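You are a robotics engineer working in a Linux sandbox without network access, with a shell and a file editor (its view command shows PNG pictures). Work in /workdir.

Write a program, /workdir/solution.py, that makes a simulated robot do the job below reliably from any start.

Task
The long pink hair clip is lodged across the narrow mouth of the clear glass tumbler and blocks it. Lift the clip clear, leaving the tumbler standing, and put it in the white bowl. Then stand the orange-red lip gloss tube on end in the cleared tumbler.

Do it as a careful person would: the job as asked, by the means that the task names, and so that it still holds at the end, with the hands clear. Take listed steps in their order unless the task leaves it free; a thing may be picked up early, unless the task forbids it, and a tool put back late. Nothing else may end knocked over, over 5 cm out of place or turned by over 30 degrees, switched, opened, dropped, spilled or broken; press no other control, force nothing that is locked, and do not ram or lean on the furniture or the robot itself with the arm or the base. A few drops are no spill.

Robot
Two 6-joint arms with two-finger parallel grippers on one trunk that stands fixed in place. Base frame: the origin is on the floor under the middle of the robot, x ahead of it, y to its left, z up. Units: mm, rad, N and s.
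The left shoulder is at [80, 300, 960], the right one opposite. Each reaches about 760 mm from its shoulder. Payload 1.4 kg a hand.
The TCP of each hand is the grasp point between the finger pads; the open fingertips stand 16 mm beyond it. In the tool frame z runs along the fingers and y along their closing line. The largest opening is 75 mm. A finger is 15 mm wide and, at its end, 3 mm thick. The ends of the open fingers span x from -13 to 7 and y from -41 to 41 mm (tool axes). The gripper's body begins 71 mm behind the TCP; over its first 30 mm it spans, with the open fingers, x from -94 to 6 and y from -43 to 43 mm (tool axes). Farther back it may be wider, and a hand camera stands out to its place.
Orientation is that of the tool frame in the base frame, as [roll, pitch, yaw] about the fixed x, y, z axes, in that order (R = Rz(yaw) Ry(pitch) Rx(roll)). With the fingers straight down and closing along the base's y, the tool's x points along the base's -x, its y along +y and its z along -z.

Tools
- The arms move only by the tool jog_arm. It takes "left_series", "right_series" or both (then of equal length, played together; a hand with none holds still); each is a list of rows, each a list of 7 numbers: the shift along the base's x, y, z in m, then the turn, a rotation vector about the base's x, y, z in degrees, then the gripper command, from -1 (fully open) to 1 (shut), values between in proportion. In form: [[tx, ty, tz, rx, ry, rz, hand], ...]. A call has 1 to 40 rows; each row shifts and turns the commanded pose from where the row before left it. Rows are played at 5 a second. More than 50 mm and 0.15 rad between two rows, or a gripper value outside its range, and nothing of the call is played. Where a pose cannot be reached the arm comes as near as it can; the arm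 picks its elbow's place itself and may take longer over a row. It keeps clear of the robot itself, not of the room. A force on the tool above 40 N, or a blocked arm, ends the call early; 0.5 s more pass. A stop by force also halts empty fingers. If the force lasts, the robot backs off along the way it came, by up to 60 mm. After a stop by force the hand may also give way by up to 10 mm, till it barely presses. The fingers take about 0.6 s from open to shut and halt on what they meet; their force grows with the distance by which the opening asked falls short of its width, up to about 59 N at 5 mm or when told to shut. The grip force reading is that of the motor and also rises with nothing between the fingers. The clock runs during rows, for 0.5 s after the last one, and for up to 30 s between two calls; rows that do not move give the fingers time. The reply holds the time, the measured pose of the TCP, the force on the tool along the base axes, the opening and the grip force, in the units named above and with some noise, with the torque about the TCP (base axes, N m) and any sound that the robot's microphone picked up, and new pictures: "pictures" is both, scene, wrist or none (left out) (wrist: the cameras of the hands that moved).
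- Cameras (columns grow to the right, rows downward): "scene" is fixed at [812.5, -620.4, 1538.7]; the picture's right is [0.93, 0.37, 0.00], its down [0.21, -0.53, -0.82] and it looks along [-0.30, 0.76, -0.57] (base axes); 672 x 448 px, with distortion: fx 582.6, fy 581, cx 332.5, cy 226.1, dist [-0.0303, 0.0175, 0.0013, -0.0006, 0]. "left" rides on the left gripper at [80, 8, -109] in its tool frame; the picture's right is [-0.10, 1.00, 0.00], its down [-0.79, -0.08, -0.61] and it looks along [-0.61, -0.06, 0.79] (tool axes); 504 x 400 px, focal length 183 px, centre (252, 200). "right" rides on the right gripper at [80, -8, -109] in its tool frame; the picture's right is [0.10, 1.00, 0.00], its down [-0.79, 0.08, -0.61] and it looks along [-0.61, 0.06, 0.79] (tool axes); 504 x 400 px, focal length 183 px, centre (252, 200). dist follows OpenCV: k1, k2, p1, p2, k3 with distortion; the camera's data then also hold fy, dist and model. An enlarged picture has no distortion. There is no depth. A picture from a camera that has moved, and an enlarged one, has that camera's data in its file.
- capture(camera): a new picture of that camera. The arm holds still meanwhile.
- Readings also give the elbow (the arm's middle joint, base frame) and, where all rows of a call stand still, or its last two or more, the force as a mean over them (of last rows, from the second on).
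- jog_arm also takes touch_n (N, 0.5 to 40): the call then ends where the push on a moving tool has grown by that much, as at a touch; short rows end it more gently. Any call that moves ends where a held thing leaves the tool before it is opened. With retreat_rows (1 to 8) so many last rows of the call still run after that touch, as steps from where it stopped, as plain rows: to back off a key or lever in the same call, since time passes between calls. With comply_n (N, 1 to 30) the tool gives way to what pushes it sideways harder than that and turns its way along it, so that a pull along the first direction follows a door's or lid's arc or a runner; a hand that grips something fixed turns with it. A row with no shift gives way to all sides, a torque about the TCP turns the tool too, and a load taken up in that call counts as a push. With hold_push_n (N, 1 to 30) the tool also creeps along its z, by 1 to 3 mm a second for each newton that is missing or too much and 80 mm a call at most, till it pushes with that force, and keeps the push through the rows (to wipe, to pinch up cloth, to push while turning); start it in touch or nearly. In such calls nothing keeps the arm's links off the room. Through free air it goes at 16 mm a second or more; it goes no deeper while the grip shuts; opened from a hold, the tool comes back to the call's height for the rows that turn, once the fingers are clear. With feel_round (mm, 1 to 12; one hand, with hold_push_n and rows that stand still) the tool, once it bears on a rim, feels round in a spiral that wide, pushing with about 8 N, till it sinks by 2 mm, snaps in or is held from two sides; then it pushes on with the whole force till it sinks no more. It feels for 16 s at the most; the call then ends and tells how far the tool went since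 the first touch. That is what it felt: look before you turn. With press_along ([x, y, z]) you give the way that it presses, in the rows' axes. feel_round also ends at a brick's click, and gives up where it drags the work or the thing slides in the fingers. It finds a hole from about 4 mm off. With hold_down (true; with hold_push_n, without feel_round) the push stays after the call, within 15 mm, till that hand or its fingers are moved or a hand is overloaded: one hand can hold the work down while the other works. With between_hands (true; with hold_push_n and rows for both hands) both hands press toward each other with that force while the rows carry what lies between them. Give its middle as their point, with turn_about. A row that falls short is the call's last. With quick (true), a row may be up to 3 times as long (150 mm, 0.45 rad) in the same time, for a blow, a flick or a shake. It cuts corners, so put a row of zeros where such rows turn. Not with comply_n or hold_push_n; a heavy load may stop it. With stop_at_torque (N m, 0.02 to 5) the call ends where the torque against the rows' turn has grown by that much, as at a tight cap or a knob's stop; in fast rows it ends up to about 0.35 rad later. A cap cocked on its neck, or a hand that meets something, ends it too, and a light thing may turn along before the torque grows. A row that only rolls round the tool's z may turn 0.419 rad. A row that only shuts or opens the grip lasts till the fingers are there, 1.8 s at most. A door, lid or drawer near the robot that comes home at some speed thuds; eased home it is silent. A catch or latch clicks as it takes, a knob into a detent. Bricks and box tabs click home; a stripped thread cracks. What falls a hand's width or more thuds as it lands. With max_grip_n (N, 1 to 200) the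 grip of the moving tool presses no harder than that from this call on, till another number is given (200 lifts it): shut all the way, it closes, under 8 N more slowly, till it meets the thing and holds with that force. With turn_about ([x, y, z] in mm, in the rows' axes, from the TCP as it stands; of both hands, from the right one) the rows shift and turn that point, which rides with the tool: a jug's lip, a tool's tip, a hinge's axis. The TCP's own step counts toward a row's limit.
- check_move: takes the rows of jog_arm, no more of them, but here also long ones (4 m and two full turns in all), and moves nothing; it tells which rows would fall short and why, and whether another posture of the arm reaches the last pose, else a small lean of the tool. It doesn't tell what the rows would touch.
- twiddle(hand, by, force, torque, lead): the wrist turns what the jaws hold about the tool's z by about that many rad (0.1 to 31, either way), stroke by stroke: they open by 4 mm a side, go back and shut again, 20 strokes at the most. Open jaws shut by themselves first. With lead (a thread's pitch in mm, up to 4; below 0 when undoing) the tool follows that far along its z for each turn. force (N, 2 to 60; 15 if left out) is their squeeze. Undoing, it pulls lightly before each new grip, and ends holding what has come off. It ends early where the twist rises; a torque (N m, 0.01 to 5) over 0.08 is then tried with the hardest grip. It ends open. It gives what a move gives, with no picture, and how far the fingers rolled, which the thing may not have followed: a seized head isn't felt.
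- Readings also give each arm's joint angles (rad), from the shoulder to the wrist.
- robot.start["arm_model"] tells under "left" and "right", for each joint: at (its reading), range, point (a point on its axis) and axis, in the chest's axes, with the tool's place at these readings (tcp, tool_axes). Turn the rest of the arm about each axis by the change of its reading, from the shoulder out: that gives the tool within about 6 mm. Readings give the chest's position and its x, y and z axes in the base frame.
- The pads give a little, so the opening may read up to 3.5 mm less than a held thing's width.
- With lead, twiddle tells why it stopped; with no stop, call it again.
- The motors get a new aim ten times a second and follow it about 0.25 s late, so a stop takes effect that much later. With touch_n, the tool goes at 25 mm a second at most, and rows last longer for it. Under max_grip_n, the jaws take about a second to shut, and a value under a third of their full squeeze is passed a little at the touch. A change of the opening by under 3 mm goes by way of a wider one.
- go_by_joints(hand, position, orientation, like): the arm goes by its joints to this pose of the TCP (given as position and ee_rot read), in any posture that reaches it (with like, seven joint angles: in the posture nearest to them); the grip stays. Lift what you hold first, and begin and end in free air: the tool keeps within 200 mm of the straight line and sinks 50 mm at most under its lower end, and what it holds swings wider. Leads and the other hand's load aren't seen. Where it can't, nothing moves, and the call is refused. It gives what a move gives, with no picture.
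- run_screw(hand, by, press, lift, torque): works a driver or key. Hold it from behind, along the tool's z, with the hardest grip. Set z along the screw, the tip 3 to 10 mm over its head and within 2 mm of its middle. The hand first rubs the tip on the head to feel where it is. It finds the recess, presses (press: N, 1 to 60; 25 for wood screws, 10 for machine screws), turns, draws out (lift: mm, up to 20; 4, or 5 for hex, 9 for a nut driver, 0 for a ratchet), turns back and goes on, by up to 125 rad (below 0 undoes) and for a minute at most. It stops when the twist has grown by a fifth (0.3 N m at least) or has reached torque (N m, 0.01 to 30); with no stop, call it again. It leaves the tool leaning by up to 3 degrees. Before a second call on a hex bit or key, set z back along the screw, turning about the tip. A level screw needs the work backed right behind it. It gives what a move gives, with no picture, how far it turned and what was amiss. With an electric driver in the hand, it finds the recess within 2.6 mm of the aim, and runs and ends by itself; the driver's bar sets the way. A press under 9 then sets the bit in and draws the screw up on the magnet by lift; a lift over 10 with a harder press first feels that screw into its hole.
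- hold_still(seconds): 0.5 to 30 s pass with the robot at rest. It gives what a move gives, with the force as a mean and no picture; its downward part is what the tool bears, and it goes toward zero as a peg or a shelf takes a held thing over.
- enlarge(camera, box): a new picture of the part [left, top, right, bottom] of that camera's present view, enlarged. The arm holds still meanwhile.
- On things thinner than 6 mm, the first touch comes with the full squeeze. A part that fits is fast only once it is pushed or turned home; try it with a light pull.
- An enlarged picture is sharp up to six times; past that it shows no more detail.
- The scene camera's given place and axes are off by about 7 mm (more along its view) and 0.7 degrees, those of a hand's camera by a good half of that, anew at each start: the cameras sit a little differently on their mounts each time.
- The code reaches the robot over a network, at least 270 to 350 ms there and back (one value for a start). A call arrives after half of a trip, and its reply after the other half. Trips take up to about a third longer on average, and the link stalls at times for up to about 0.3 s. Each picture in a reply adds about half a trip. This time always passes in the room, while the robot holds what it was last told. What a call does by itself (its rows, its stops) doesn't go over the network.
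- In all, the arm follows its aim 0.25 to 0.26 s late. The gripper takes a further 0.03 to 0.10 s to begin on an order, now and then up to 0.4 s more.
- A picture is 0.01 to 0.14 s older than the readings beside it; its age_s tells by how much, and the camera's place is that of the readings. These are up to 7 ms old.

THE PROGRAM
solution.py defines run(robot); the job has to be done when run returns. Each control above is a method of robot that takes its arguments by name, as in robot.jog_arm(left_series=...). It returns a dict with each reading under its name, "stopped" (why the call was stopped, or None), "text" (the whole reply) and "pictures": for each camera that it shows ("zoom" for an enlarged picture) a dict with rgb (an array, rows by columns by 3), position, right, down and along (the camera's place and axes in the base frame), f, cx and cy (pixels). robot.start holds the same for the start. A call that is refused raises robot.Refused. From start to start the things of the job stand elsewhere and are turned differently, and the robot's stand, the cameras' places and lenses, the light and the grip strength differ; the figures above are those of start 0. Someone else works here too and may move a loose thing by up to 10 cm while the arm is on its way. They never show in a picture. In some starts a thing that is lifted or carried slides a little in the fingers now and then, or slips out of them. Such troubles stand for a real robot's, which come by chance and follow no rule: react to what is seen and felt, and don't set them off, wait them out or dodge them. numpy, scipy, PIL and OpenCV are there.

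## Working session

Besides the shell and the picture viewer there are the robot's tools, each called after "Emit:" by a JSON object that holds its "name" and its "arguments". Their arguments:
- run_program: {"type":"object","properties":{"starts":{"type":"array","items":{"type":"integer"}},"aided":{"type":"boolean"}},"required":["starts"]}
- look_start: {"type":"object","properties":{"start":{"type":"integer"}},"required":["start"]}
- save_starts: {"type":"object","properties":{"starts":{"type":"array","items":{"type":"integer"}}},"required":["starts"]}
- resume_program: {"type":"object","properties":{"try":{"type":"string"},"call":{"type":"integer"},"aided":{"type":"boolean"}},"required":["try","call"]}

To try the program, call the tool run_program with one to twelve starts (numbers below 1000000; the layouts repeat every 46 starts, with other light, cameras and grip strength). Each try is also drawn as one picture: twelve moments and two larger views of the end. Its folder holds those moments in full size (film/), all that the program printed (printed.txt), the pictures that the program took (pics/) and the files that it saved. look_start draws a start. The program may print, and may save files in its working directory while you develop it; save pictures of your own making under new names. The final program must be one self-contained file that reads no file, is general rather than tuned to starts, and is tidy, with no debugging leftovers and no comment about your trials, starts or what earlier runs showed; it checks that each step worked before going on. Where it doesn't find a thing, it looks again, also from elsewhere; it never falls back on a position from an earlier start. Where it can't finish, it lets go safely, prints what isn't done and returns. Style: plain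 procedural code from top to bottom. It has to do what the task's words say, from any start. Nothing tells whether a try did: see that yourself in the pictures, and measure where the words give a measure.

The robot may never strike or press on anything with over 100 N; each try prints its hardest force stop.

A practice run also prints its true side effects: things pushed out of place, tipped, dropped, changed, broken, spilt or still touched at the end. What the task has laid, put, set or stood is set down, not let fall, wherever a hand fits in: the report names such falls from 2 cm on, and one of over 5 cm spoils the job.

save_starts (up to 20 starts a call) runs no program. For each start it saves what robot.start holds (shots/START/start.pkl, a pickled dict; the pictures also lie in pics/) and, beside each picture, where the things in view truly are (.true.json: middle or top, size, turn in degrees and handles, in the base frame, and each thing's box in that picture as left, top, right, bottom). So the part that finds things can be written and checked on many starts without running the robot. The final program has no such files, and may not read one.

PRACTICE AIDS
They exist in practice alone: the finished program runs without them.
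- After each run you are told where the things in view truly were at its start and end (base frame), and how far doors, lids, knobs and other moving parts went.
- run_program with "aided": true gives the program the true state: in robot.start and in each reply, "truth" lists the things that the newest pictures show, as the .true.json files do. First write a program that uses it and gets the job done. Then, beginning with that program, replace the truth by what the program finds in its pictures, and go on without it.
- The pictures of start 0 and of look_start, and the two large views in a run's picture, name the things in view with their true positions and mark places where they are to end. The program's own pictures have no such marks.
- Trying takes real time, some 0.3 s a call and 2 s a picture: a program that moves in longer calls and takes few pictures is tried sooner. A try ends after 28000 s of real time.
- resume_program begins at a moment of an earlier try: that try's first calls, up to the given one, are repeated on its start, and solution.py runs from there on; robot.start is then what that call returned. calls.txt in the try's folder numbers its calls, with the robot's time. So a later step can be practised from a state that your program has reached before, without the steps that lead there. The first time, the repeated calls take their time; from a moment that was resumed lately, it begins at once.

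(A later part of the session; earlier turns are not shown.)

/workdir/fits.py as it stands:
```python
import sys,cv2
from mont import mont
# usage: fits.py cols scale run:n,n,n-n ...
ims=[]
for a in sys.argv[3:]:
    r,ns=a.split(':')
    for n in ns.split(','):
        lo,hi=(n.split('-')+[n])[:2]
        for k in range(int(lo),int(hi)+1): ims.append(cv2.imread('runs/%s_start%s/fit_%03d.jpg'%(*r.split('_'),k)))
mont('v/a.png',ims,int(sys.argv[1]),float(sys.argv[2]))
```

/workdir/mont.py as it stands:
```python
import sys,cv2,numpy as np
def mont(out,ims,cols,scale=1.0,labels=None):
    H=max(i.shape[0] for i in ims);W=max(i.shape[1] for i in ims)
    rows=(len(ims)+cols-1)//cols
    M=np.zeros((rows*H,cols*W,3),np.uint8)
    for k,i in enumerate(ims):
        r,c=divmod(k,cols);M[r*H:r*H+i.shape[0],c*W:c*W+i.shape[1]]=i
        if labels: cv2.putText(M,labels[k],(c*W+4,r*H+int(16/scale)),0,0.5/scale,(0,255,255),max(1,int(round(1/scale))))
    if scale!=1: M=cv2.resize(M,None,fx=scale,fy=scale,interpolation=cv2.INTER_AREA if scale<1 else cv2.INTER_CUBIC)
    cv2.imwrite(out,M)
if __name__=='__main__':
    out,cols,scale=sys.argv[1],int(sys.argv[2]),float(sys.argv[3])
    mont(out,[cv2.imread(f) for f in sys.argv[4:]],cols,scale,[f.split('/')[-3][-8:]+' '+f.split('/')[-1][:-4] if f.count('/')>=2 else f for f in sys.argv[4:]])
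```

Emit:
{"name": "run_program", "arguments": {"starts": [1,2,3,4,5,6,7,8], "aided": true}}

```text
start 1: the program ran to its end; ended at 135 s after 86 calls; force stops 0; side effects: none; picture: runs/009_start1/film.png
truly, at the start (base frame, mm): banana hair clip middle [631.0, 295.0, 922.0], turned 48.0 degrees; mixing dish middle [735.0, 55.0, 843.0], turned -166.0 degrees; lip gloss tube middle [690.0, -120.0, 850.0], turned -180.0 degrees; tumbler middle [635.0, 292.0, 866.0], turned 48.0 degrees; banana hair clip clasp middle [636.0, 297.0, 932.0], turned to -0.0 degrees (shut 0.0, open 100.0); fitness watch middle [655.0, -275.0, 829.0], turned -120.0 degrees; end vanity drawer middle [653.0, 292.0, 687.0], slid to 0.0 (shut 0.0, open 330.0); shallow vanity drawer middle [654.0, -344.0, 687.0], slid to 0.0 (shut 0.0, open 330.0); lip gloss tube cap middle [690.0, -120.0, 890.0], turned -180.0 degrees; watch cord middle [741.0, -334.0, 877.0]; blush case lid middle [776.0, -335.0, 868.0], turned to -0.0 degrees (shut 0.0, open 110.0); blush case middle [776.0, -335.0, 853.0], turned -80.0 degrees; balm tin lid middle [778.0, -334.0, 838.0], turned -120.0 degrees; balm tin middle [778.0, -334.0, 830.0], turned -120.0 degrees; dark hair ribbon middle [237.0, 605.0, 1053.0], its own corners [[216.0, 589.0, 927.0], [251.0, 591.0, 925.0], [254.0, 632.0, 938.0], [221.0, 618.0, 935.0]], 12% lying open; soap bar middle [745.0, -476.0, 834.0], turned -72.0 degrees
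truly, at the end (base frame, mm): banana hair clip middle [725.0, 60.0, 856.0], turned 75.0 degrees; mixing dish middle [735.0, 55.0, 843.0], turned -166.0 degrees; lip gloss tube middle [641.0, 296.0, 862.0], turned -180.0 degrees; tumbler middle [635.0, 292.0, 866.0], turned 47.0 degrees; lip gloss tube cap middle [641.0, 296.0, 902.0], turned -180.0 degrees; dark hair ribbon middle [237.0, 605.0, 1053.0], its own corners [[216.0, 589.0, 927.0], [251.0, 591.0, 925.0], [254.0, 632.0, 938.0], [221.0, 618.0, 935.0]], 12% lying open; fitness watch middle [655.0, -275.0, 829.0], turned -120.0 degrees; charging puck middle [653.0, -278.0, 823.0], turned 180.0 degrees; cat figurine middle [372.0, 648.0, 1152.0], turned 0.0 degrees; tiger hair ribbon middle [168.0, 595.0, 1094.0], its own corners [[131.0, 596.0, 1012.0], [193.0, 586.0, 1006.0], [196.0, 587.0, 1022.0], [140.0, 626.0, 1020.0]], 13% lying open; pillar candle middle [322.0, 656.0, 1171.0], turned -180.0 degrees; black hair ribbon middle [253.0, 489.0, 1326.0], its own corners [[217.0, 493.0, 1215.0], [260.0, 487.0, 1208.0], [283.0, 495.0, 1233.0], [235.0, 487.0, 1226.0]], 7% lying open; sheep figurine middle [515.0, 649.0, 1137.0], turned 0.0 degrees; toadstool figurine middle [438.0, 671.0, 1167.0], turned 0.0 degrees; pillar candle middle [274.0, 657.0, 1171.0], turned 180.0 degrees; watch cord middle [741.0, -334.0, 877.0]
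truly, parts that move: banana hair clip clasp turns from 0 (shut) to 100 (open) degrees: -0 at the start, -0 to -0 on the way, -0 at the end; end vanity drawer slides from 0 (shut) to 330 (open) mm: 0 at the start, 0 to 0 on the way, 0 at the end; shallow vanity drawer slides from 0 (shut) to 330 (open) mm: 0 at the start, 0 to 0 on the way, 0 at the end; blush case lid turns from 0 (shut) to 110 (open) degrees: -0 at the start, -0 to -0 on the way, -0 at the end
The hair clip lies in the bowl and the lip gloss tube stands in the tumbler.

start 2: the program ran to its end; ended at 133 s after 89 calls; force stops 0; side effects: none; picture: runs/009_start2/film.png
truly, at the start (base frame, mm): banana hair clip middle [577.0, 303.0, 922.0], turned 107.0 degrees; mixing dish middle [529.0, 94.0, 843.0], turned -4.0 degrees; lip gloss tube middle [690.0, -70.0, 850.0], turned -180.0 degrees; tumbler middle [582.0, 304.0, 866.0], turned 107.0 degrees; banana hair clip clasp middle [578.0, 308.0, 932.0], turned to -0.0 degrees (shut 0.0, open 100.0); fitness watch middle [655.0, -225.0, 829.0], turned -120.0 degrees; charging puck middle [653.0, -228.0, 823.0], turned 180.0 degrees; shallow vanity drawer middle [654.0, -294.0, 687.0], slid to 0.0 (shut 0.0, open 330.0); end vanity drawer middle [653.0, 342.0, 687.0], slid to 0.0 (shut 0.0, open 330.0); watch cord middle [741.0, -284.0, 877.0]; lip gloss tube cap middle [690.0, -70.0, 890.0], turned -180.0 degrees; blush case lid middle [776.0, -285.0, 868.0], turned to -0.0 degrees (shut 0.0, open 110.0); blush case middle [776.0, -285.0, 853.0], turned -80.0 degrees; balm tin lid middle [778.0, -284.0, 838.0], turned -120.0 degrees; balm tin middle [778.0, -284.0, 830.0], turned -120.0 degrees; dark hair ribbon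 middle [237.0, 655.0, 1053.0], its own corners [[216.0, 639.0, 927.0], [251.0, 641.0, 925.0], [254.0, 682.0, 938.0], [221.0, 668.0, 935.0]], 12% lying open
truly, at the end (base frame, mm): banana hair clip middle [541.0, 99.0, 856.0], turned 99.0 degrees; mixing dish middle [529.0, 94.0, 843.0], turned -2.0 degrees; lip gloss tube middle [586.0, 302.0, 862.0], turned 178.0 degrees; tumbler middle [582.0, 304.0, 866.0], turned 107.0 degrees; lip gloss tube cap middle [586.0, 302.0, 902.0], turned 178.0 degrees; banana hair clip clasp middle [537.0, 104.0, 866.0], turned to -0.0 degrees (shut 0.0, open 100.0); fitness watch middle [655.0, -225.0, 829.0], turned -120.0 degrees; charging puck middle [653.0, -228.0, 823.0], turned 180.0 degrees; dark hair ribbon middle [237.0, 655.0, 1053.0], its own corners [[216.0, 639.0, 927.0], [251.0, 641.0, 925.0], [254.0, 682.0, 938.0], [221.0, 668.0, 935.0]], 12% lying open; tiger hair ribbon middle [168.0, 645.0, 1094.0], its own corners [[131.0, 646.0, 1012.0], [193.0, 636.0, 1006.0], [196.0, 637.0, 1022.0], [140.0, 676.0, 1020.0]], 13% lying open; watch cord middle [741.0, -284.0, 877.0]; cat figurine middle [372.0, 698.0, 1152.0], turned 0.0 degrees; black hair ribbon middle [253.0, 539.0, 1326.0], its own corners [[217.0, 543.0, 1215.0], [260.0, 537.0, 1208.0], [283.0, 545.0, 1233.0], [235.0, 537.0, 1226.0]], 7% lying open; pillar candle middle [322.0, 706.0, 1171.0], turned -180.0 degrees; end vanity drawer middle [653.0, 342.0, 687.0], slid to 0.0 (shut 0.0, open 330.0); floral hair ribbon middle [181.0, 537.0, 1316.0], its own corners [[139.0, 543.0, 1187.0], [203.0, 524.0, 1179.0], [224.0, 545.0, 1225.0], [153.0, 534.0, 1215.0]], 7% lying open
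truly, parts that move: banana hair clip clasp turns from 0 (shut) to 100 (open) degrees: -0 at the start, -0 to -0 on the way, -0 at the end; shallow vanity drawer slides from 0 (shut) to 330 (open) mm: 0 at the start, 0 to 0 on the way, 0 at the end; end vanity drawer slides from 0 (shut) to 330 (open) mm: 0 at the start, 0 to 0 on the way, 0 at the end; blush case lid turns from 0 (shut) to 110 (open) degrees: -0 at the start, -0 to -0 on the way, -0 at the end
The hair clip lies in the bowl and the lip gloss tube stands in the tumbler.

start 3: the program ran to its end; ended at 133 s after 92 calls; force stops 0; side effects: none; picture: runs/009_start3/film.png
truly, at the start (base frame, mm): banana hair clip middle [546.0, 222.0, 922.0], turned -115.0 degrees; mixing dish middle [692.0, 150.0, 843.0], turned -9.0 degrees; lip gloss tube middle [690.0, -70.0, 850.0], turned -180.0 degrees; tumbler middle [541.0, 224.0, 866.0], turned -115.0 degrees; banana hair clip clasp middle [541.0, 219.0, 932.0], turned to -0.0 degrees (shut 0.0, open 100.0); fitness watch middle [655.0, -225.0, 829.0], turned -120.0 degrees; charging puck middle [653.0, -228.0, 823.0], turned 180.0 degrees; shallow vanity drawer middle [654.0, -294.0, 687.0], slid to 0.0 (shut 0.0, open 330.0); end vanity drawer middle [653.0, 342.0, 687.0], slid to 0.0 (shut 0.0, open 330.0); watch cord middle [741.0, -284.0, 877.0]; lip gloss tube cap middle [690.0, -70.0, 890.0], turned -180.0 degrees; blush case lid middle [776.0, -285.0, 868.0], turned to -0.0 degrees (shut 0.0, open 110.0); blush case middle [776.0, -285.0, 853.0], turned -80.0 degrees; balm tin lid middle [778.0, -284.0, 838.0], turned -120.0 degrees; balm tin middle [778.0, -284.0, 830.0], turned -120.0 degrees; dark hair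 ribbon middle [237.0, 655.0, 1053.0], its own corners [[216.0, 639.0, 927.0], [251.0, 641.0, 925.0], [254.0, 682.0, 938.0], [221.0, 668.0, 935.0]], 12% lying open
truly, at the end (base frame, mm): banana hair clip middle [698.0, 156.0, 856.0], turned -76.0 degrees; mixing dish middle [687.0, 154.0, 843.0], turned -5.0 degrees; lip gloss tube middle [544.0, 226.0, 862.0], turned -177.0 degrees; tumbler middle [541.0, 224.0, 866.0], turned -115.0 degrees; lip gloss tube cap middle [544.0, 226.0, 902.0], turned -177.0 degrees; fitness watch middle [655.0, -225.0, 829.0], turned -120.0 degrees; charging puck middle [653.0, -228.0, 823.0], turned 180.0 degrees; dark hair ribbon middle [237.0, 655.0, 1053.0], its own corners [[216.0, 639.0, 927.0], [251.0, 641.0, 925.0], [254.0, 682.0, 938.0], [221.0, 668.0, 935.0]], 12% lying open; banana hair clip clasp middle [692.0, 149.0, 863.0], turned to -0.0 degrees (shut 0.0, open 100.0); watch cord middle [741.0, -284.0, 877.0]; tiger hair ribbon middle [168.0, 645.0, 1094.0], its own corners [[131.0, 646.0, 1012.0], [193.0, 636.0, 1006.0], [196.0, 637.0, 1022.0], [140.0, 676.0, 1020.0]], 13% lying open; sheep figurine middle [515.0, 699.0, 1137.0], turned 0.0 degrees; end vanity drawer middle [653.0, 342.0, 687.0], slid to 0.0 (shut 0.0, open 330.0); toadstool figurine middle [438.0, 721.0, 1167.0], turned 0.0 degrees; soap bar middle [745.0, -426.0, 834.0], turned -72.0 degrees; blush case lid middle [776.0, -285.0, 868.0], turned to -0.0 degrees (shut 0.0, open 110.0)
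truly, parts that move: banana hair clip clasp turns from 0 (shut) to 100 (open) degrees: -0 at the start, -0 to -0 on the way, -0 at the end; shallow vanity drawer slides from 0 (shut) to 330 (open) mm: 0 at the start, 0 to 0 on the way, 0 at the end; end vanity drawer slides from 0 (shut) to 330 (open) mm: 0 at the start, 0 to 0 on the way, 0 at the end; blush case lid turns from 0 (shut) to 110 (open) degrees: -0 at the start, -0 to -0 on the way, -0 at the end
The hair clip lies in the bowl and the lip gloss tube stands in the tumbler.

start 4: the program ran to its end; ended at 146 s after 93 calls; force stops 0; side effects: none; picture: runs/009_start4/film.png
truly, at the start (base frame, mm): banana hair clip middle [611.0, 337.0, 922.0], turned -142.0 degrees; mixing dish middle [758.0, 95.0, 843.0], turned -170.0 degrees; lip gloss tube middle [690.0, -70.0, 850.0], turned -180.0 degrees; tumbler middle [608.0, 341.0, 866.0], turned -142.0 degrees; banana hair clip clasp middle [606.0, 336.0, 932.0], turned to -0.0 degrees (shut 0.0, open 100.0); fitness watch middle [655.0, -225.0, 829.0], turned -120.0 degrees; charging puck middle [653.0, -228.0, 823.0], turned 180.0 degrees; shallow vanity drawer middle [654.0, -294.0, 687.0], slid to 0.0 (shut 0.0, open 330.0); end vanity drawer middle [653.0, 342.0, 687.0], slid to 0.0 (shut 0.0, open 330.0); watch cord middle [741.0, -284.0, 877.0]; lip gloss tube cap middle [690.0, -70.0, 890.0], turned -180.0 degrees; blush case lid middle [776.0, -285.0, 868.0], turned to -0.0 degrees (shut 0.0, open 110.0); blush case middle [776.0, -285.0, 853.0], turned -80.0 degrees; balm tin lid middle [778.0, -284.0, 838.0], turned -120.0 degrees; balm tin middle [778.0, -284.0, 830.0], turned -120.0 degrees; dark hair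 ribbon middle [237.0, 655.0, 1053.0], its own corners [[216.0, 639.0, 927.0], [251.0, 641.0, 925.0], [254.0, 682.0, 938.0], [221.0, 668.0, 935.0]], 12% lying open
truly, at the end (base frame, mm): banana hair clip middle [747.0, 99.0, 856.0], turned -118.0 degrees; mixing dish middle [758.0, 95.0, 843.0], turned -169.0 degrees; lip gloss tube middle [535.0, 409.0, 862.0], turned -152.0 degrees; tumbler middle [533.0, 406.0, 866.0], turned -143.0 degrees; lip gloss tube cap middle [535.0, 409.0, 902.0], turned -152.0 degrees; fitness watch middle [655.0, -225.0, 829.0], turned -120.0 degrees; charging puck middle [653.0, -228.0, 823.0], turned 180.0 degrees; dark hair ribbon middle [237.0, 655.0, 1053.0], its own corners [[216.0, 639.0, 927.0], [251.0, 641.0, 925.0], [254.0, 682.0, 938.0], [221.0, 668.0, 935.0]], 12% lying open; tiger hair ribbon middle [168.0, 645.0, 1094.0], its own corners [[131.0, 646.0, 1012.0], [193.0, 636.0, 1006.0], [196.0, 637.0, 1022.0], [140.0, 676.0, 1020.0]], 13% lying open; cat figurine middle [372.0, 698.0, 1152.0], turned 0.0 degrees; watch cord middle [741.0, -284.0, 877.0]; black hair ribbon middle [253.0, 539.0, 1326.0], its own corners [[217.0, 543.0, 1215.0], [260.0, 537.0, 1208.0], [283.0, 545.0, 1233.0], [235.0, 537.0, 1226.0]], 7% lying open; pillar candle middle [322.0, 706.0, 1171.0], turned -180.0 degrees; sheep figurine middle [515.0, 699.0, 1137.0], turned 0.0 degrees; pillar candle middle [274.0, 707.0, 1171.0], turned 180.0 degrees; toadstool figurine middle [438.0, 721.0, 1167.0], turned 0.0 degrees
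truly, parts that move: banana hair clip clasp turns from 0 (shut) to 100 (open) degrees: -0 at the start, -0 to -0 on the way, -0 at the end; shallow vanity drawer slides from 0 (shut) to 330 (open) mm: 0 at the start, 0 to 0 on the way, 0 at the end; end vanity drawer slides from 0 (shut) to 330 (open) mm: 0 at the start, 0 to 0 on the way, 0 at the end; blush case lid turns from 0 (shut) to 110 (open) degrees: -0 at the start, -0 to -0 on the way, -0 at the end
The hair clip lies in the bowl and the lip gloss tube stands in the tumbler.

start 5: the program ran to its end; ended at 136 s after 92 calls; force stops 0; side effects: none; picture: runs/009_start5/film.png
truly, at the start (base frame, mm): banana hair clip middle [508.0, 155.0, 922.0], turned 76.0 degrees; mixing dish middle [600.0, 11.0, 843.0], turned -14.0 degrees; lip gloss tube middle [690.0, -120.0, 850.0], turned -180.0 degrees; tumbler middle [513.0, 154.0, 866.0], turned 76.0 degrees; banana hair clip clasp middle [512.0, 159.0, 932.0], turned to -0.0 degrees (shut 0.0, open 100.0); fitness watch middle [655.0, -275.0, 829.0], turned -120.0 degrees; charging puck middle [653.0, -278.0, 823.0], turned 180.0 degrees; end vanity drawer middle [653.0, 292.0, 687.0], slid to 0.0 (shut 0.0, open 330.0); shallow vanity drawer middle [654.0, -344.0, 687.0], slid to 0.0 (shut 0.0, open 330.0); lip gloss tube cap middle [690.0, -120.0, 890.0], turned -180.0 degrees; watch cord middle [741.0, -334.0, 877.0]; blush case lid middle [776.0, -335.0, 868.0], turned to -0.0 degrees (shut 0.0, open 110.0); blush case middle [776.0, -335.0, 853.0], turned -80.0 degrees; dark hair ribbon middle [237.0, 605.0, 1053.0], its own corners [[216.0, 589.0, 927.0], [251.0, 591.0, 925.0], [254.0, 632.0, 938.0], [221.0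, 618.0, 935.0]], 12% lying open; balm tin lid middle [778.0, -334.0, 838.0], turned -120.0 degrees; balm tin middle [778.0, -334.0, 830.0], turned -120.0 degrees
truly, at the end (base frame, mm): banana hair clip middle [608.0, 6.0, 856.0], turned 64.0 degrees; mixing dish middle [598.0, 11.0, 843.0], turned -15.0 degrees; lip gloss tube middle [521.0, 155.0, 862.0], turned -141.0 degrees; tumbler middle [513.0, 154.0, 866.0], turned 76.0 degrees; lip gloss tube cap middle [521.0, 155.0, 902.0], turned -141.0 degrees; fitness watch middle [655.0, -275.0, 829.0], turned -120.0 degrees; charging puck middle [653.0, -278.0, 823.0], turned 180.0 degrees; cat figurine middle [372.0, 648.0, 1152.0], turned 0.0 degrees; tiger hair ribbon middle [168.0, 595.0, 1094.0], its own corners [[131.0, 596.0, 1012.0], [193.0, 586.0, 1006.0], [196.0, 587.0, 1022.0], [140.0, 626.0, 1020.0]], 13% lying open; pillar candle middle [322.0, 656.0, 1171.0], turned -180.0 degrees; sheep figurine middle [515.0, 649.0, 1137.0], turned 0.0 degrees; pillar candle middle [274.0, 657.0, 1171.0], turned 180.0 degrees; toadstool figurine middle [438.0, 671.0, 1167.0], turned 0.0 degrees; watch cord middle [741.0, -334.0, 877.0]; swab box middle [568.0, 644.0, 1156.0], turned 0.0 degrees; banana hair clip clasp middle [608.0, 12.0, 865.0], turned to -0.0 degrees (shut 0.0, open 100.0)
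truly, parts that move: banana hair clip clasp turns from 0 (shut) to 100 (open) degrees: -0 at the start, -0 to -0 on the way, -0 at the end; end vanity drawer slides from 0 (shut) to 330 (open) mm: 0 at the start, 0 to 0 on the way, 0 at the end; shallow vanity drawer slides from 0 (shut) to 330 (open) mm: 0 at the start, 0 to 0 on the way, 0 at the end; blush case lid turns from 0 (shut) to 110 (open) degrees: -0 at the start, -0 to -0 on the way, -0 at the end
The hair clip lies in the bowl and the lip gloss tube stands in the tumbler.

start 6: the program ran to its end; ended at 148 s after 92 calls; force stops 0; side effects: none; picture: runs/009_start6/film.png
truly, at the start (base frame, mm): banana hair clip middle [509.0, 270.0, 922.0], turned 162.0 degrees; mixing dish middle [559.0, 151.0, 843.0], turned -166.0 degrees; lip gloss tube middle [690.0, -70.0, 850.0], turned -180.0 degrees; tumbler middle [511.0, 275.0, 866.0], turned 162.0 degrees; banana hair clip clasp middle [506.0, 274.0, 932.0], turned to -0.0 degrees (shut 0.0, open 100.0); fitness watch middle [655.0, -225.0, 829.0], turned -120.0 degrees; charging puck middle [653.0, -228.0, 823.0], turned 180.0 degrees; shallow vanity drawer middle [654.0, -294.0, 687.0], slid to 0.0 (shut 0.0, open 330.0); watch cord middle [741.0, -284.0, 877.0]; soap bar middle [745.0, -426.0, 834.0], turned -72.0 degrees; lip gloss tube cap middle [690.0, -70.0, 890.0], turned -180.0 degrees; blush case lid middle [776.0, -285.0, 868.0], turned to -0.0 degrees (shut 0.0, open 110.0); blush case middle [776.0, -285.0, 853.0], turned -80.0 degrees; balm tin lid middle [778.0, -284.0, 838.0], turned -120.0 degrees; balm tin middle [778.0, -284.0, 830.0], turned -120.0 degrees; dark hair ribbon middle [237.0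, 655.0, 1053.0], its own corners [[216.0, 639.0, 927.0], [251.0, 641.0, 925.0], [254.0, 682.0, 938.0], [221.0, 668.0, 935.0]], 12% lying open
truly, at the end (base frame, mm): banana hair clip middle [572.0, 149.0, 856.0], turned 91.0 degrees; mixing dish middle [559.0, 151.0, 843.0], turned -163.0 degrees; lip gloss tube middle [512.0, 277.0, 862.0], turned 178.0 degrees; tumbler middle [511.0, 275.0, 866.0], turned 162.0 degrees; lip gloss tube cap middle [512.0, 277.0, 902.0], turned 178.0 degrees; banana hair clip clasp middle [569.0, 154.0, 866.0], turned to -0.0 degrees (shut 0.0, open 100.0); fitness watch middle [655.0, -225.0, 829.0], turned -120.0 degrees; charging puck middle [653.0, -228.0, 823.0], turned 180.0 degrees; dark hair ribbon middle [237.0, 655.0, 1053.0], its own corners [[216.0, 639.0, 927.0], [251.0, 641.0, 925.0], [254.0, 682.0, 938.0], [221.0, 668.0, 935.0]], 12% lying open; tiger hair ribbon middle [168.0, 645.0, 1094.0], its own corners [[131.0, 646.0, 1012.0], [193.0, 636.0, 1006.0], [196.0, 637.0, 1022.0], [140.0, 676.0, 1020.0]], 13% lying open; watch cord middle [741.0, -284.0, 877.0]; cat figurine middle [372.0, 698.0, 1152.0], turned 0.0 degrees; black hair ribbon middle [253.0, 539.0, 1326.0], its own corners [[217.0, 543.0, 1215.0], [260.0, 537.0, 1208.0], [283.0, 545.0, 1233.0], [235.0, 537.0, 1226.0]], 7% lying open; pillar candle middle [322.0, 706.0, 1171.0], turned -180.0 degrees; floral hair ribbon middle [181.0, 537.0, 1316.0], its own corners [[139.0, 543.0, 1187.0], [203.0, 524.0, 1179.0], [224.0, 545.0, 1225.0], [153.0, 534.0, 1215.0]], 7% lying open; sheep figurine middle [515.0, 699.0, 1137.0], turned 0.0 degrees
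truly, parts that move: banana hair clip clasp turns from 0 (shut) to 100 (open) degrees: -0 at the start, -0 to -0 on the way, -0 at the end; shallow vanity drawer slides from 0 (shut) to 330 (open) mm: 0 at the start, 0 to 0 on the way, 0 at the end; blush case lid turns from 0 (shut) to 110 (open) degrees: -0 at the start, -0 to -0 on the way, -0 at the end; end vanity drawer slides from 0 (shut) to 330 (open) mm: 0 at the start, 0 to 0 on the way, 0 at the end
The hair clip lies in the bowl and the lip gloss tube stands in the tumbler.

start 7: the program ran to its end; ended at 131 s after 86 calls; force stops 0; side effects: none; picture: runs/009_start7/film.png
truly, at the start (base frame, mm): banana hair clip middle [590.0, 325.0, 922.0], turned -43.0 degrees; mixing dish middle [620.0, 132.0, 843.0], turned 118.0 degrees; lip gloss tube middle [690.0, -70.0, 850.0], turned -180.0 degrees; tumbler middle [587.0, 321.0, 866.0], turned -43.0 degrees; banana hair clip clasp middle [592.0, 320.0, 932.0], turned to -0.0 degrees (shut 0.0, open 100.0); fitness watch middle [655.0, -225.0, 829.0], turned -120.0 degrees; charging puck middle [653.0, -228.0, 823.0], turned 180.0 degrees; shallow vanity drawer middle [654.0, -294.0, 687.0], slid to 0.0 (shut 0.0, open 330.0); end vanity drawer middle [653.0, 342.0, 687.0], slid to 0.0 (shut 0.0, open 330.0); watch cord middle [741.0, -284.0, 877.0]; lip gloss tube cap middle [690.0, -70.0, 890.0], turned -180.0 degrees; blush case lid middle [776.0, -285.0, 868.0], turned to -0.0 degrees (shut 0.0, open 110.0); blush case middle [776.0, -285.0, 853.0], turned -80.0 degrees; balm tin lid middle [778.0, -284.0, 838.0], turned -120.0 degrees; balm tin middle [778.0, -284.0, 830.0], turned -120.0 degrees; dark hair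 ribbon middle [237.0, 655.0, 1053.0], its own corners [[216.0, 639.0, 927.0], [251.0, 641.0, 925.0], [254.0, 682.0, 938.0], [221.0, 668.0, 935.0]], 12% lying open
truly, at the end (base frame, mm): banana hair clip middle [630.0, 134.0, 856.0], turned -105.0 degrees; mixing dish middle [620.0, 137.0, 843.0], turned 126.0 degrees; lip gloss tube middle [597.0, 323.0, 862.0], turned 179.0 degrees; tumbler middle [587.0, 321.0, 866.0], turned -43.0 degrees; lip gloss tube cap middle [597.0, 323.0, 902.0], turned 179.0 degrees; banana hair clip clasp middle [622.0, 131.0, 863.0], turned to -0.0 degrees (shut 0.0, open 100.0); fitness watch middle [655.0, -225.0, 829.0], turned -120.0 degrees; dark hair ribbon middle [237.0, 655.0, 1053.0], its own corners [[216.0, 639.0, 927.0], [251.0, 641.0, 925.0], [254.0, 682.0, 938.0], [221.0, 668.0, 935.0]], 12% lying open; cat figurine middle [372.0, 698.0, 1152.0], turned 0.0 degrees; tiger hair ribbon middle [168.0, 645.0, 1094.0], its own corners [[131.0, 646.0, 1012.0], [193.0, 636.0, 1006.0], [196.0, 637.0, 1022.0], [140.0, 676.0, 1020.0]], 13% lying open; watch cord middle [741.0, -284.0, 877.0]; black hair ribbon middle [253.0, 539.0, 1326.0], its own corners [[217.0, 543.0, 1215.0], [260.0, 537.0, 1208.0], [283.0, 545.0, 1233.0], [235.0, 537.0, 1226.0]], 7% lying open; sheep figurine middle [515.0, 699.0, 1137.0], turned 0.0 degrees; end vanity drawer middle [653.0, 342.0, 687.0], slid to 0.0 (shut 0.0, open 330.0); pillar candle middle [322.0, 706.0, 1171.0], turned -180.0 degrees; floral hair ribbon middle [181.0, 537.0, 1316.0], its own corners [[139.0, 543.0, 1187.0], [203.0, 524.0, 1179.0], [224.0, 545.0, 1225.0], [153.0, 534.0, 1215.0]], 7% lying open
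truly, parts that move: banana hair clip clasp turns from 0 (shut) to 100 (open) degrees: -0 at the start, -0 to -0 on the way, -0 at the end; shallow vanity drawer slides from 0 (shut) to 330 (open) mm: 0 at the start, 0 to 0 on the way, 0 at the end; end vanity drawer slides from 0 (shut) to 330 (open) mm: 0 at the start, 0 to 0 on the way, 0 at the end; blush case lid turns from 0 (shut) to 110 (open) degrees: -0 at the start, -0 to -0 on the way, -0 at the end
The hair clip lies in the bowl and the lip gloss tube stands in the tumbler.

start 8: the program ran to its end; ended at 137 s after 88 calls; force stops 0; side effects: none; picture: runs/009_start8/film.png
truly, at the start (base frame, mm): banana hair clip middle [531.0, 259.0, 922.0], turned -42.0 degrees; mixing dish middle [709.0, 67.0, 843.0], turned -165.0 degrees; lip gloss tube middle [690.0, -70.0, 850.0], turned -180.0 degrees; tumbler middle [528.0, 255.0, 866.0], turned -42.0 degrees; banana hair clip clasp middle [533.0, 254.0, 932.0], turned to -0.0 degrees (shut 0.0, open 100.0); fitness watch middle [655.0, -225.0, 829.0], turned -120.0 degrees; charging puck middle [653.0, -228.0, 823.0], turned 180.0 degrees; shallow vanity drawer middle [654.0, -294.0, 687.0], slid to 0.0 (shut 0.0, open 330.0); end vanity drawer middle [653.0, 342.0, 687.0], slid to 0.0 (shut 0.0, open 330.0); watch cord middle [741.0, -284.0, 877.0]; lip gloss tube cap middle [690.0, -70.0, 890.0], turned -180.0 degrees; blush case lid middle [776.0, -285.0, 868.0], turned to -0.0 degrees (shut 0.0, open 110.0); blush case middle [776.0, -285.0, 853.0], turned -80.0 degrees; balm tin lid middle [778.0, -284.0, 838.0], turned -120.0 degrees; balm tin middle [778.0, -284.0, 830.0], turned -120.0 degrees; dark hair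 ribbon middle [237.0, 655.0, 1053.0], its own corners [[216.0, 639.0, 927.0], [251.0, 641.0, 925.0], [254.0, 682.0, 938.0], [221.0, 668.0, 935.0]], 12% lying open
truly, at the end (base frame, mm): banana hair clip middle [720.0, 64.0, 856.0], turned -117.0 degrees; mixing dish middle [709.0, 67.0, 843.0], turned -165.0 degrees; lip gloss tube middle [530.0, 256.0, 862.0], turned 177.0 degrees; tumbler middle [528.0, 255.0, 866.0], turned -42.0 degrees; lip gloss tube cap middle [530.0, 256.0, 902.0], turned 177.0 degrees; fitness watch middle [655.0, -225.0, 829.0], turned -120.0 degrees; charging puck middle [653.0, -228.0, 823.0], turned 180.0 degrees; dark hair ribbon middle [237.0, 655.0, 1053.0], its own corners [[216.0, 639.0, 927.0], [251.0, 641.0, 925.0], [254.0, 682.0, 938.0], [221.0, 668.0, 935.0]], 12% lying open; watch cord middle [741.0, -284.0, 877.0]; tiger hair ribbon middle [168.0, 645.0, 1094.0], its own corners [[131.0, 646.0, 1012.0], [193.0, 636.0, 1006.0], [196.0, 637.0, 1022.0], [140.0, 676.0, 1020.0]], 13% lying open; cat figurine middle [372.0, 698.0, 1152.0], turned 0.0 degrees; black hair ribbon middle [253.0, 539.0, 1326.0], its own corners [[217.0, 543.0, 1215.0], [260.0, 537.0, 1208.0], [283.0, 545.0, 1233.0], [235.0, 537.0, 1226.0]], 7% lying open; pillar candle middle [322.0, 706.0, 1171.0], turned -180.0 degrees; floral hair ribbon middle [181.0, 537.0, 1316.0], its own corners [[139.0, 543.0, 1187.0], [203.0, 524.0, 1179.0], [224.0, 545.0, 1225.0], [153.0, 534.0, 1215.0]], 7% lying open; end vanity drawer middle [653.0, 342.0, 687.0], slid to 0.0 (shut 0.0, open 330.0); sheep figurine middle [515.0, 699.0, 1137.0], turned 0.0 degrees
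truly, parts that move: banana hair clip clasp turns from 0 (shut) to 100 (open) degrees: -0 at the start, -0 to -0 on the way, -0 at the end; shallow vanity drawer slides from 0 (shut) to 330 (open) mm: 0 at the start, 0 to 0 on the way, 0 at the end; end vanity drawer slides from 0 (shut) to 330 (open) mm: 0 at the start, 0 to 0 on the way, 0 at the end; blush case lid turns from 0 (shut) to 110 (open) degrees: -0 at the start, -0 to -0 on the way, -0 at the end
The hair clip lies in the bowl and the lip gloss tube stands in the tumbler.
```

```bash
cd /workdir && cat runs/009_start4/debug.txt | cut -c1-190; for s in 1 2 3 5 6 7 8; do echo == $s; grep -E "poor|closed|held" runs/009_start$s/debug.txt | sed -E 's/ at \[[^]]*\]//' | cut -c1-150; done
```

```text
[4 6s] fit 1 scene bowl 0.95 at [747.  88. 843.] lean 0.0 err [-10.7  -6.6   0.5] true tilt 0 foot 820.0
[6 6s] fit 2 scene tube 0.94 at [680. -74. 850.] lean 0.0 err [-10.3  -3.7   0. ] true tilt 0 foot 820.0
[8 6s] fit 3 scene clip 0.92 at [601. 330. 921.] lean 0.0 err [-9.7 -7.2 -0.8] true tilt 0 foot 912.0 dyaw 1
[9 6s] fit 4 scene tumbler 0.74 at [598. 333. 866.] lean 0.0 err [-9.5 -8.4 -0. ] true tilt 0 foot 820.0
[9 6s] PLAN clip left bowl 10.39 open 44 [  0. -11.  12.] tilt 75 side 0 bend 78 | tilt 63 side 0 bend 36 [738.  94. 865.] [  0. -12.]
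[11 14s] mount left [  80.     7.1 -105.1] 0.81
[13 17s] fit 6 left bowl 0.97 at [754.  89. 843.] lean 0.0 err [-4.1 -6.2 -0.4] true tilt 0 foot 820.0
[15 21s] fit 7 left clip 0.92 at [610. 336. 920.] lean 0.0 err [-0.7 -0.7 -1.8] true tilt 0 foot 912.0 dyaw -1
[16 21s] fit 8 left tumbler 0.57 at [604. 336. 868.] lean 0.0 err [-3.8 -4.5  1.6] true tilt 0 foot 820.0
[16 21s] PLAN clip left bowl 11.67 open 44 [  0. -11.  12.] tilt 75 side 0 bend 72 | tilt 63 side 0 bend 30 [746.  96. 864.] [  0. -12.]
[18 28s] fit 9 left clip 0.62 at [611. 331. 921.] lean 0.0 err [-0.1 -6.  -1.1] true tilt 0 foot 912.0 dyaw 1
[21 32s] fit 10 left clip 0.60 at [612. 328. 922.] lean 0.0 err [ 1.3 -9.5  0.4] true tilt 0 foot 912.0 dyaw 1
[26 38s] before closing 11 at [612. 328. 922.] lean 0.0 err [ 1.3 -9.5  0.4] true tilt 0 foot 912.0 dyaw 1 off goal [ 1.2 -0.6 -0.2] [-0.   0.1 -0.2]
[27 40s] closed 19.50 22.20
[31 45s] held 13 0.62 w 19.50 moved [ 2.3 -0.2 -0.1] [-0.4  0.8 -0.2] at [613. 328. 954.] lean 1.0 err [ 1.5 -9.3 -1.5] true tilt 1 foot 946.0 dyaw 1
[31 45s] release cost 4.21
[33 52s] fit 14 left bowl 0.81 at [757.  83. 845.] lean 0.0 err [ -1.1 -12.4   1.7] true tilt 0 foot 820.0
[35 54s] held 16 0.67 w 19.40 moved [ 0.9 -0.2 -0.5] [0.4 0.5 0.4] at [747.  95. 941.] lean 12.0 err [ -1.7 -11.6   1. ] true tilt 12 foot 921.0 dyaw 0
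[35 54s] release cost 3.99
[37 59s]   down 29.43 [0.5 0.7 9.3]
[38 60s]   down 3.50 [-0.7 -0.3  3.3]
[39 61s]   down 3.50 [ 0.2 -0.4  1.6]
[40 62s]   down 3.50 [ 0.1 -0.8  0.1]
[41 63s]   down 3.50 [ 1.4 -0.9  0.3]
[42 64s]   down 3.50 [ 1.5 -0.8  0. ]
[43 65s]   down 3.50 [ 1.3 -0.1 -0.6]
[44 65s] down 17 at [751.  87. 868.] lean 11.5 err [ -1.4 -10.6   0.8] true tilt 11 foot 848.0 dyaw 1 off goal [ 1.3 -0.1 -0.6] [-0.  -0.5 -0.1]
[47 68s] released 18 at [751.  87. 868.] lean 11.5 err [  7.6 -10.6  10.8] true tilt 33 foot 824.0 dyaw 6
[50 74s] fit 19 left clip 0.58 at [753.  89. 865.] lean 16.6 err [  5.6 -10.5   9.2] true tilt 30 foot 824.0 dyaw 3
[50 74s] PLAN tube left tumbler 0.39 open 53 [ 1. -1. 98.] tilt 75 side 0 bend 34 | tilt 75 side 0 bend 94 [605. 336. 834.] [0. 0.]
[52 78s]    poor fit 20 tumbler 0.00
[53 78s] fit 21 left tumbler 0.49 at [531. 400. 866.] lean 0.0 err [-2.  -6.1  0.1] true tilt 0 foot 820.0
[55 81s] fit 22 left tumbler 0.90 at [530. 400. 866.] lean 0.0 err [-3.4 -5.6 -0.3] true tilt 0 foot 820.0
[57 87s] fit 23 left tube 0.94 at [686. -79. 851.] lean 0.0 err [-4.  -9.   0.8] true tilt 0 foot 820.0
[57 87s] PLAN tube left tumbler 0.45 open 53 [ 1. -1. 98.] tilt 75 side 0 bend 32 | tilt 75 side 0 bend 121 [529. 401. 832.] [0. 0.]
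[59 91s] fit 24 left tube 0.87 at [688. -80. 852.] lean 0.0 err [ -2.2 -10.1   1.7] true tilt 0 foot 820.0
[61 94s] fit 25 left tube 0.87 at [687. -79. 852.] lean 0.0 err [-2.8 -8.5  2. ] true tilt 0 foot 820.0
[66 99s] before closing 26 at [687. -79. 852.] lean 0.0 err [-2.8 -8.5  2. ] true tilt 0 foot 820.0 off goal [-1.5 -0.6 -7.8] [0.4 0.6 0.3]
[67 102s] closed 25.70 27.90
[71 107s]    poor fit 27 tube 0.56
[71 107s] held 28 0.84 w 25.90 moved [14.4 -0.5  4.3] [ 0.4  3.1 -1.4] at [685. -79. 873.] lean 3.5 err [-4.  -8.6  6.9] true tilt 2 foot 836.0
[71 107s] release cost 0.00
[73 116s] fit 29 scene tumbler 0.93 at [529. 396. 866.] lean 0.0 err [ -3.7 -10.4  -0. ] true tilt 0 foot 820.0
[75 118s] held 31 0.89 w 25.90 moved [2.6 0.  0.1] [-0.1 -1.6 -0.3] at [533. 398. 996.] lean 3.0 err [-0.4 -6.2 -2.3] true tilt 7 foot 966.0
[75 118s] release cost 0.00
[77 122s]   down 35.00 [ 0.3  0.4 68.3]
[78 124s]   down 35.00 [-0.5  0.6 33.9]
[79 125s]   down 24.91 [0.1 0.7 9. ]
[80 126s]   down 3.50 [ 0.3 -0.2  3.9]
[81 127s]   down 3.50 [ 0.3 -0.6  0.8]
[82 128s]   down 3.50 [-0.3  0.1 -1.7]
[83 129s]   down 3.50 [ 1.6 -0.  -1.6]
[84 130s]   down 3.50 [ 1.5  0.7 -1.8]
[85 131s]   down 3.50 [ 1.5  0.5 -2. ]
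[86 131s] down 32 at [532. 401. 860.] lean 0.9 err [-0.4 -8.1 -3.3] true tilt 5 foot 832.0 off goal [ 1.5  0.5 -2. ] [ 0.2 -0.8 -0. ]
[89 134s] released 33 at [532. 401. 860.] lean 0.9 err [-3.4 -8.1 -2.3] true tilt 0 foot 832.0
[92 143s] fit 34 left tube 0.93 at [530. 402. 859.] lean 2.2 err [-5.1 -7.1 -2.9] true tilt 0 foot 832.0
== 1
[6 5s]    poor fit 2 tube 0.34
[6 5s]    poor fit 3 tube 0.27
[6 5s]    poor fit 4 tube 0.27
[23 33s]    poor fit 13 clip 0.54
[27 39s] closed 19.00 22.00
[31 44s] held 16 0.59 w 18.90 moved [ 4.7 -0.   2.6] [-0.8  0.9 -1.3] lean 1.1 err [-3.7 -2.  -1.2] true tilt 2 foot 944.0 dyaw -0
[35 52s] held 19 0.61 w 18.90 moved [ 0.1 -0.1 -0.6] [ 0.4  1.2 -0. ] lean 11.8 err [-1.8 -2.8 -0.9] true tilt 11 foot 927.0 dyaw 0
[62 92s] closed 26.60 28.90
[66 96s] held 29 0.80 w 26.50 moved [-0.9 -1.4  0.5] [-0.1  2.3 -0.3] lean 2.5 err [-1.8 -1.   2.9] true tilt 1 foot 853.0
[70 106s] held 32 0.91 w 26.50 moved [-0.3 -0.2 -0.3] [ 0.  -1.8 -0.1] lean 4.1 err [-3.4 -0.5 -2.2] true tilt 5 foot 972.0
== 2
[8 5s]    poor fit 4 clip 0.45
[8 5s]    poor fit 5 clip 0.43
[8 5s]    poor fit 6 clip 0.44
[26 37s] closed 21.10 21.10
[29 40s] held 16 0.59 w 21.10 moved [-0.8 -0.1  0.1] [-0.3 -3.1  0.3] lean 4.0 err [-2.4  6.8  2.2] true tilt 1 foot 953.0 dyaw 1
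[33 48s] held 19 0.64 w 21.10 moved [-1.  -0.3 -0.6] [ 1.7 -2.8  0.1] lean 24.8 err [-0.4  4.3  3.2] true tilt 19 foot 908.0 dyaw -1
[62 89s] closed 25.50 26.30
[67 96s] held 29 0.80 w 25.50 moved [-0.3 -0.8 -0.6] [ 0.5  1.5 -1.2] lean 1.8 err [-0.5  1.9  4.3] true tilt 0 foot 854.0
[71 104s] held 32 0.94 w 25.50 moved [ 0.2 -0.2  0.8] [0.  3.  0.1] lean 2.5 err [-1.9  4.7 -0.2] true tilt 4 foot 963.0
== 3
[23 32s] closed 20.70 22.60
[26 35s]    poor fit 12 clip 0.54
[26 35s] held 13 0.54 w 20.70 moved [-1.6 -0.2 -0.8] [-2.   0.4  0.3] lean 2.2 err [-12.5  -2.4  -1.6] true tilt 1 foot 942.0 dyaw 0
[28 41s]    poor fit 14 bowl 0.28
[31 44s] held 17 0.70 w 20.70 moved [-0.4 -0.3  0.1] [-0.7 -0.5  0.5] lean 21.9 err [ 1.3 -4.7  4.9] true tilt 22 foot 895.0 dyaw 2
[65 90s] closed 26.40 28.40
[69 96s] held 27 0.86 w 26.40 moved [-0.5 -0.2 -0.3] [ 0.1  1.7 -0.3] lean 1.8 err [-11.8  -6.7   4. ] true tilt 1 foot 856.0
[73 105s] held 30 0.96 w 26.40 moved [ 0.1 -0.2  0.5] [-0.1  1.5  0.2] lean 1.0 err [-12.3  -1.9  -0.4] true tilt 3 foot 959.0
== 5
[8 5s]    poor fit 4 clip 0.49
[8 5s]    poor fit 5 clip 0.34
[8 5s]    poor fit 6 clip 0.33
[26 37s] closed 21.00 22.60
[30 42s] held 16 0.60 w 21.00 moved [-0.9 -0.5 -1.2] [-0.8  0.4 -0.4] lean 1.4 err [-2.4  0.7  1.5] true tilt 1 foot 946.0 dyaw 2
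[34 48s] held 19 0.66 w 21.00 moved [-0.7  1.5 -1. ] [-3.2 -1.8 -1.6] lean 24.6 err [-1.2 -0.8  3.7] true tilt 23 foot 911.0 dyaw 5
[64 94s] closed 25.20 27.70
[69 100s] held 29 0.90 w 25.20 moved [0.7 0.3 0. ] [-0.4 -1.6  0.9] lean 1.5 err [ 0.3 -1.3  1. ] true tilt 1 foot 847.0
[73 107s] held 32 0.98 w 25.40 moved [-0.2  0.4 -0.7] [ 0.4  1.6 -0.7] lean 1.1 err [-3.6  7.5  4.8] true tilt 2 foot 965.0
== 6
[24 38s] closed 20.70 20.80
[28 43s]    poor fit 12 clip 0.49
[28 43s] held 13 0.59 w 20.70 moved [  4.7  -0.2 -17.4] [ -0.3 -26.2  -0.5] lean 27.1 err [-8.5 -2.2 13.3] true tilt 0 foot 945.0 dyaw 1
[32 51s] held 16 0.67 w 20.70 moved [-0.4 -0.1  0.4] [-1.  -2.1 -1. ] lean 33.7 err [-9.2  0.5 14.1] true tilt 9 foot 911.0 dyaw 1
[65 101s] closed 25.40 26.50
[69 106s] held 26 0.80 w 25.40 moved [-0.9 -0.6  0.4] [ 0.3  2.7 -0.7] lean 3.2 err [ 0.9 -3.4  2.7] true tilt 1 foot 852.0
[73 117s] held 29 0.95 w 25.40 moved [ 0.  -0.2  0.4] [0.  0.6 0.2] lean 1.3 err [ 1.8 -2.7 -1.3] true tilt 4 foot 961.0
== 7
[24 35s] closed 21.00 24.50
[27 38s]    poor fit 12 clip 0.52
[27 38s] held 13 0.61 w 21.00 moved [-1.7 -1.6  2.5] [-7.7 -0.3  2.8] lean 0.6 err [-9.7 -2.7 -3.3] true tilt 1 foot 945.0 dyaw -0
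[31 46s]    poor fit 15 clip 0.55
[31 46s] held 16 0.55 w 21.00 moved [-1.1  0.4 -0.8] [-0.6 -2.5 -0.7] lean 14.3 err [-9.3 -8.9 -0.1] true tilt 12 foot 909.0 dyaw 2
[60 87s] closed 25.70 30.30
[65 94s] held 26 0.80 w 25.30 moved [-0.7 -0.1 -0.3] [ 0.1  1.1 -0.6] lean 1.0 err [-11.7  -7.7   4.6] true tilt 0 foot 857.0
[69 103s] held 29 0.89 w 25.30 moved [ 0.2 -0.1  0.9] [ 0.   2.7 -0.1] lean 0.9 err [-14.7  -3.1   0.4] true tilt 4 foot 967.0
== 8
[26 38s] closed 20.80 24.20
[30 42s]    poor fit 12 clip 0.54
[30 42s] held 13 0.65 w 20.80 moved [-0.9 -1.7 -0.4] [-7.5  0.3  2.8] lean 1.5 err [-7.2  2.5 -0.6] true tilt 1 foot 944.0 dyaw 1
[34 51s] held 16 0.57 w 20.80 moved [-0.2 -0.1  0.4] [0.  0.3 0.3] lean 34.2 err [-2.6 -3.5  4.2] true tilt 34 foot 911.0 dyaw 1
[60 91s] closed 25.20 30.50
[65 97s] held 26 0.85 w 25.20 moved [-0.1 -0.1  0.7] [ 0.2  3.1 -0.2] lean 3.0 err [-5.6 -2.6  6. ] true tilt 0 foot 854.0
[69 107s] held 29 0.94 w 25.20 moved [ 0.1 -0.3  0.8] [0.1 0.8 0.2] lean 1.3 err [-4.7  0.3  0.4] true tilt 4 foot 961.0
```

```bash
cd /workdir && python3 fits.py 4 0.75 009_6:12,13,16 009_4:9,10,13 009_2:15,16 009_3:12,17 009_8:12,13
```

```text
(no output)
```

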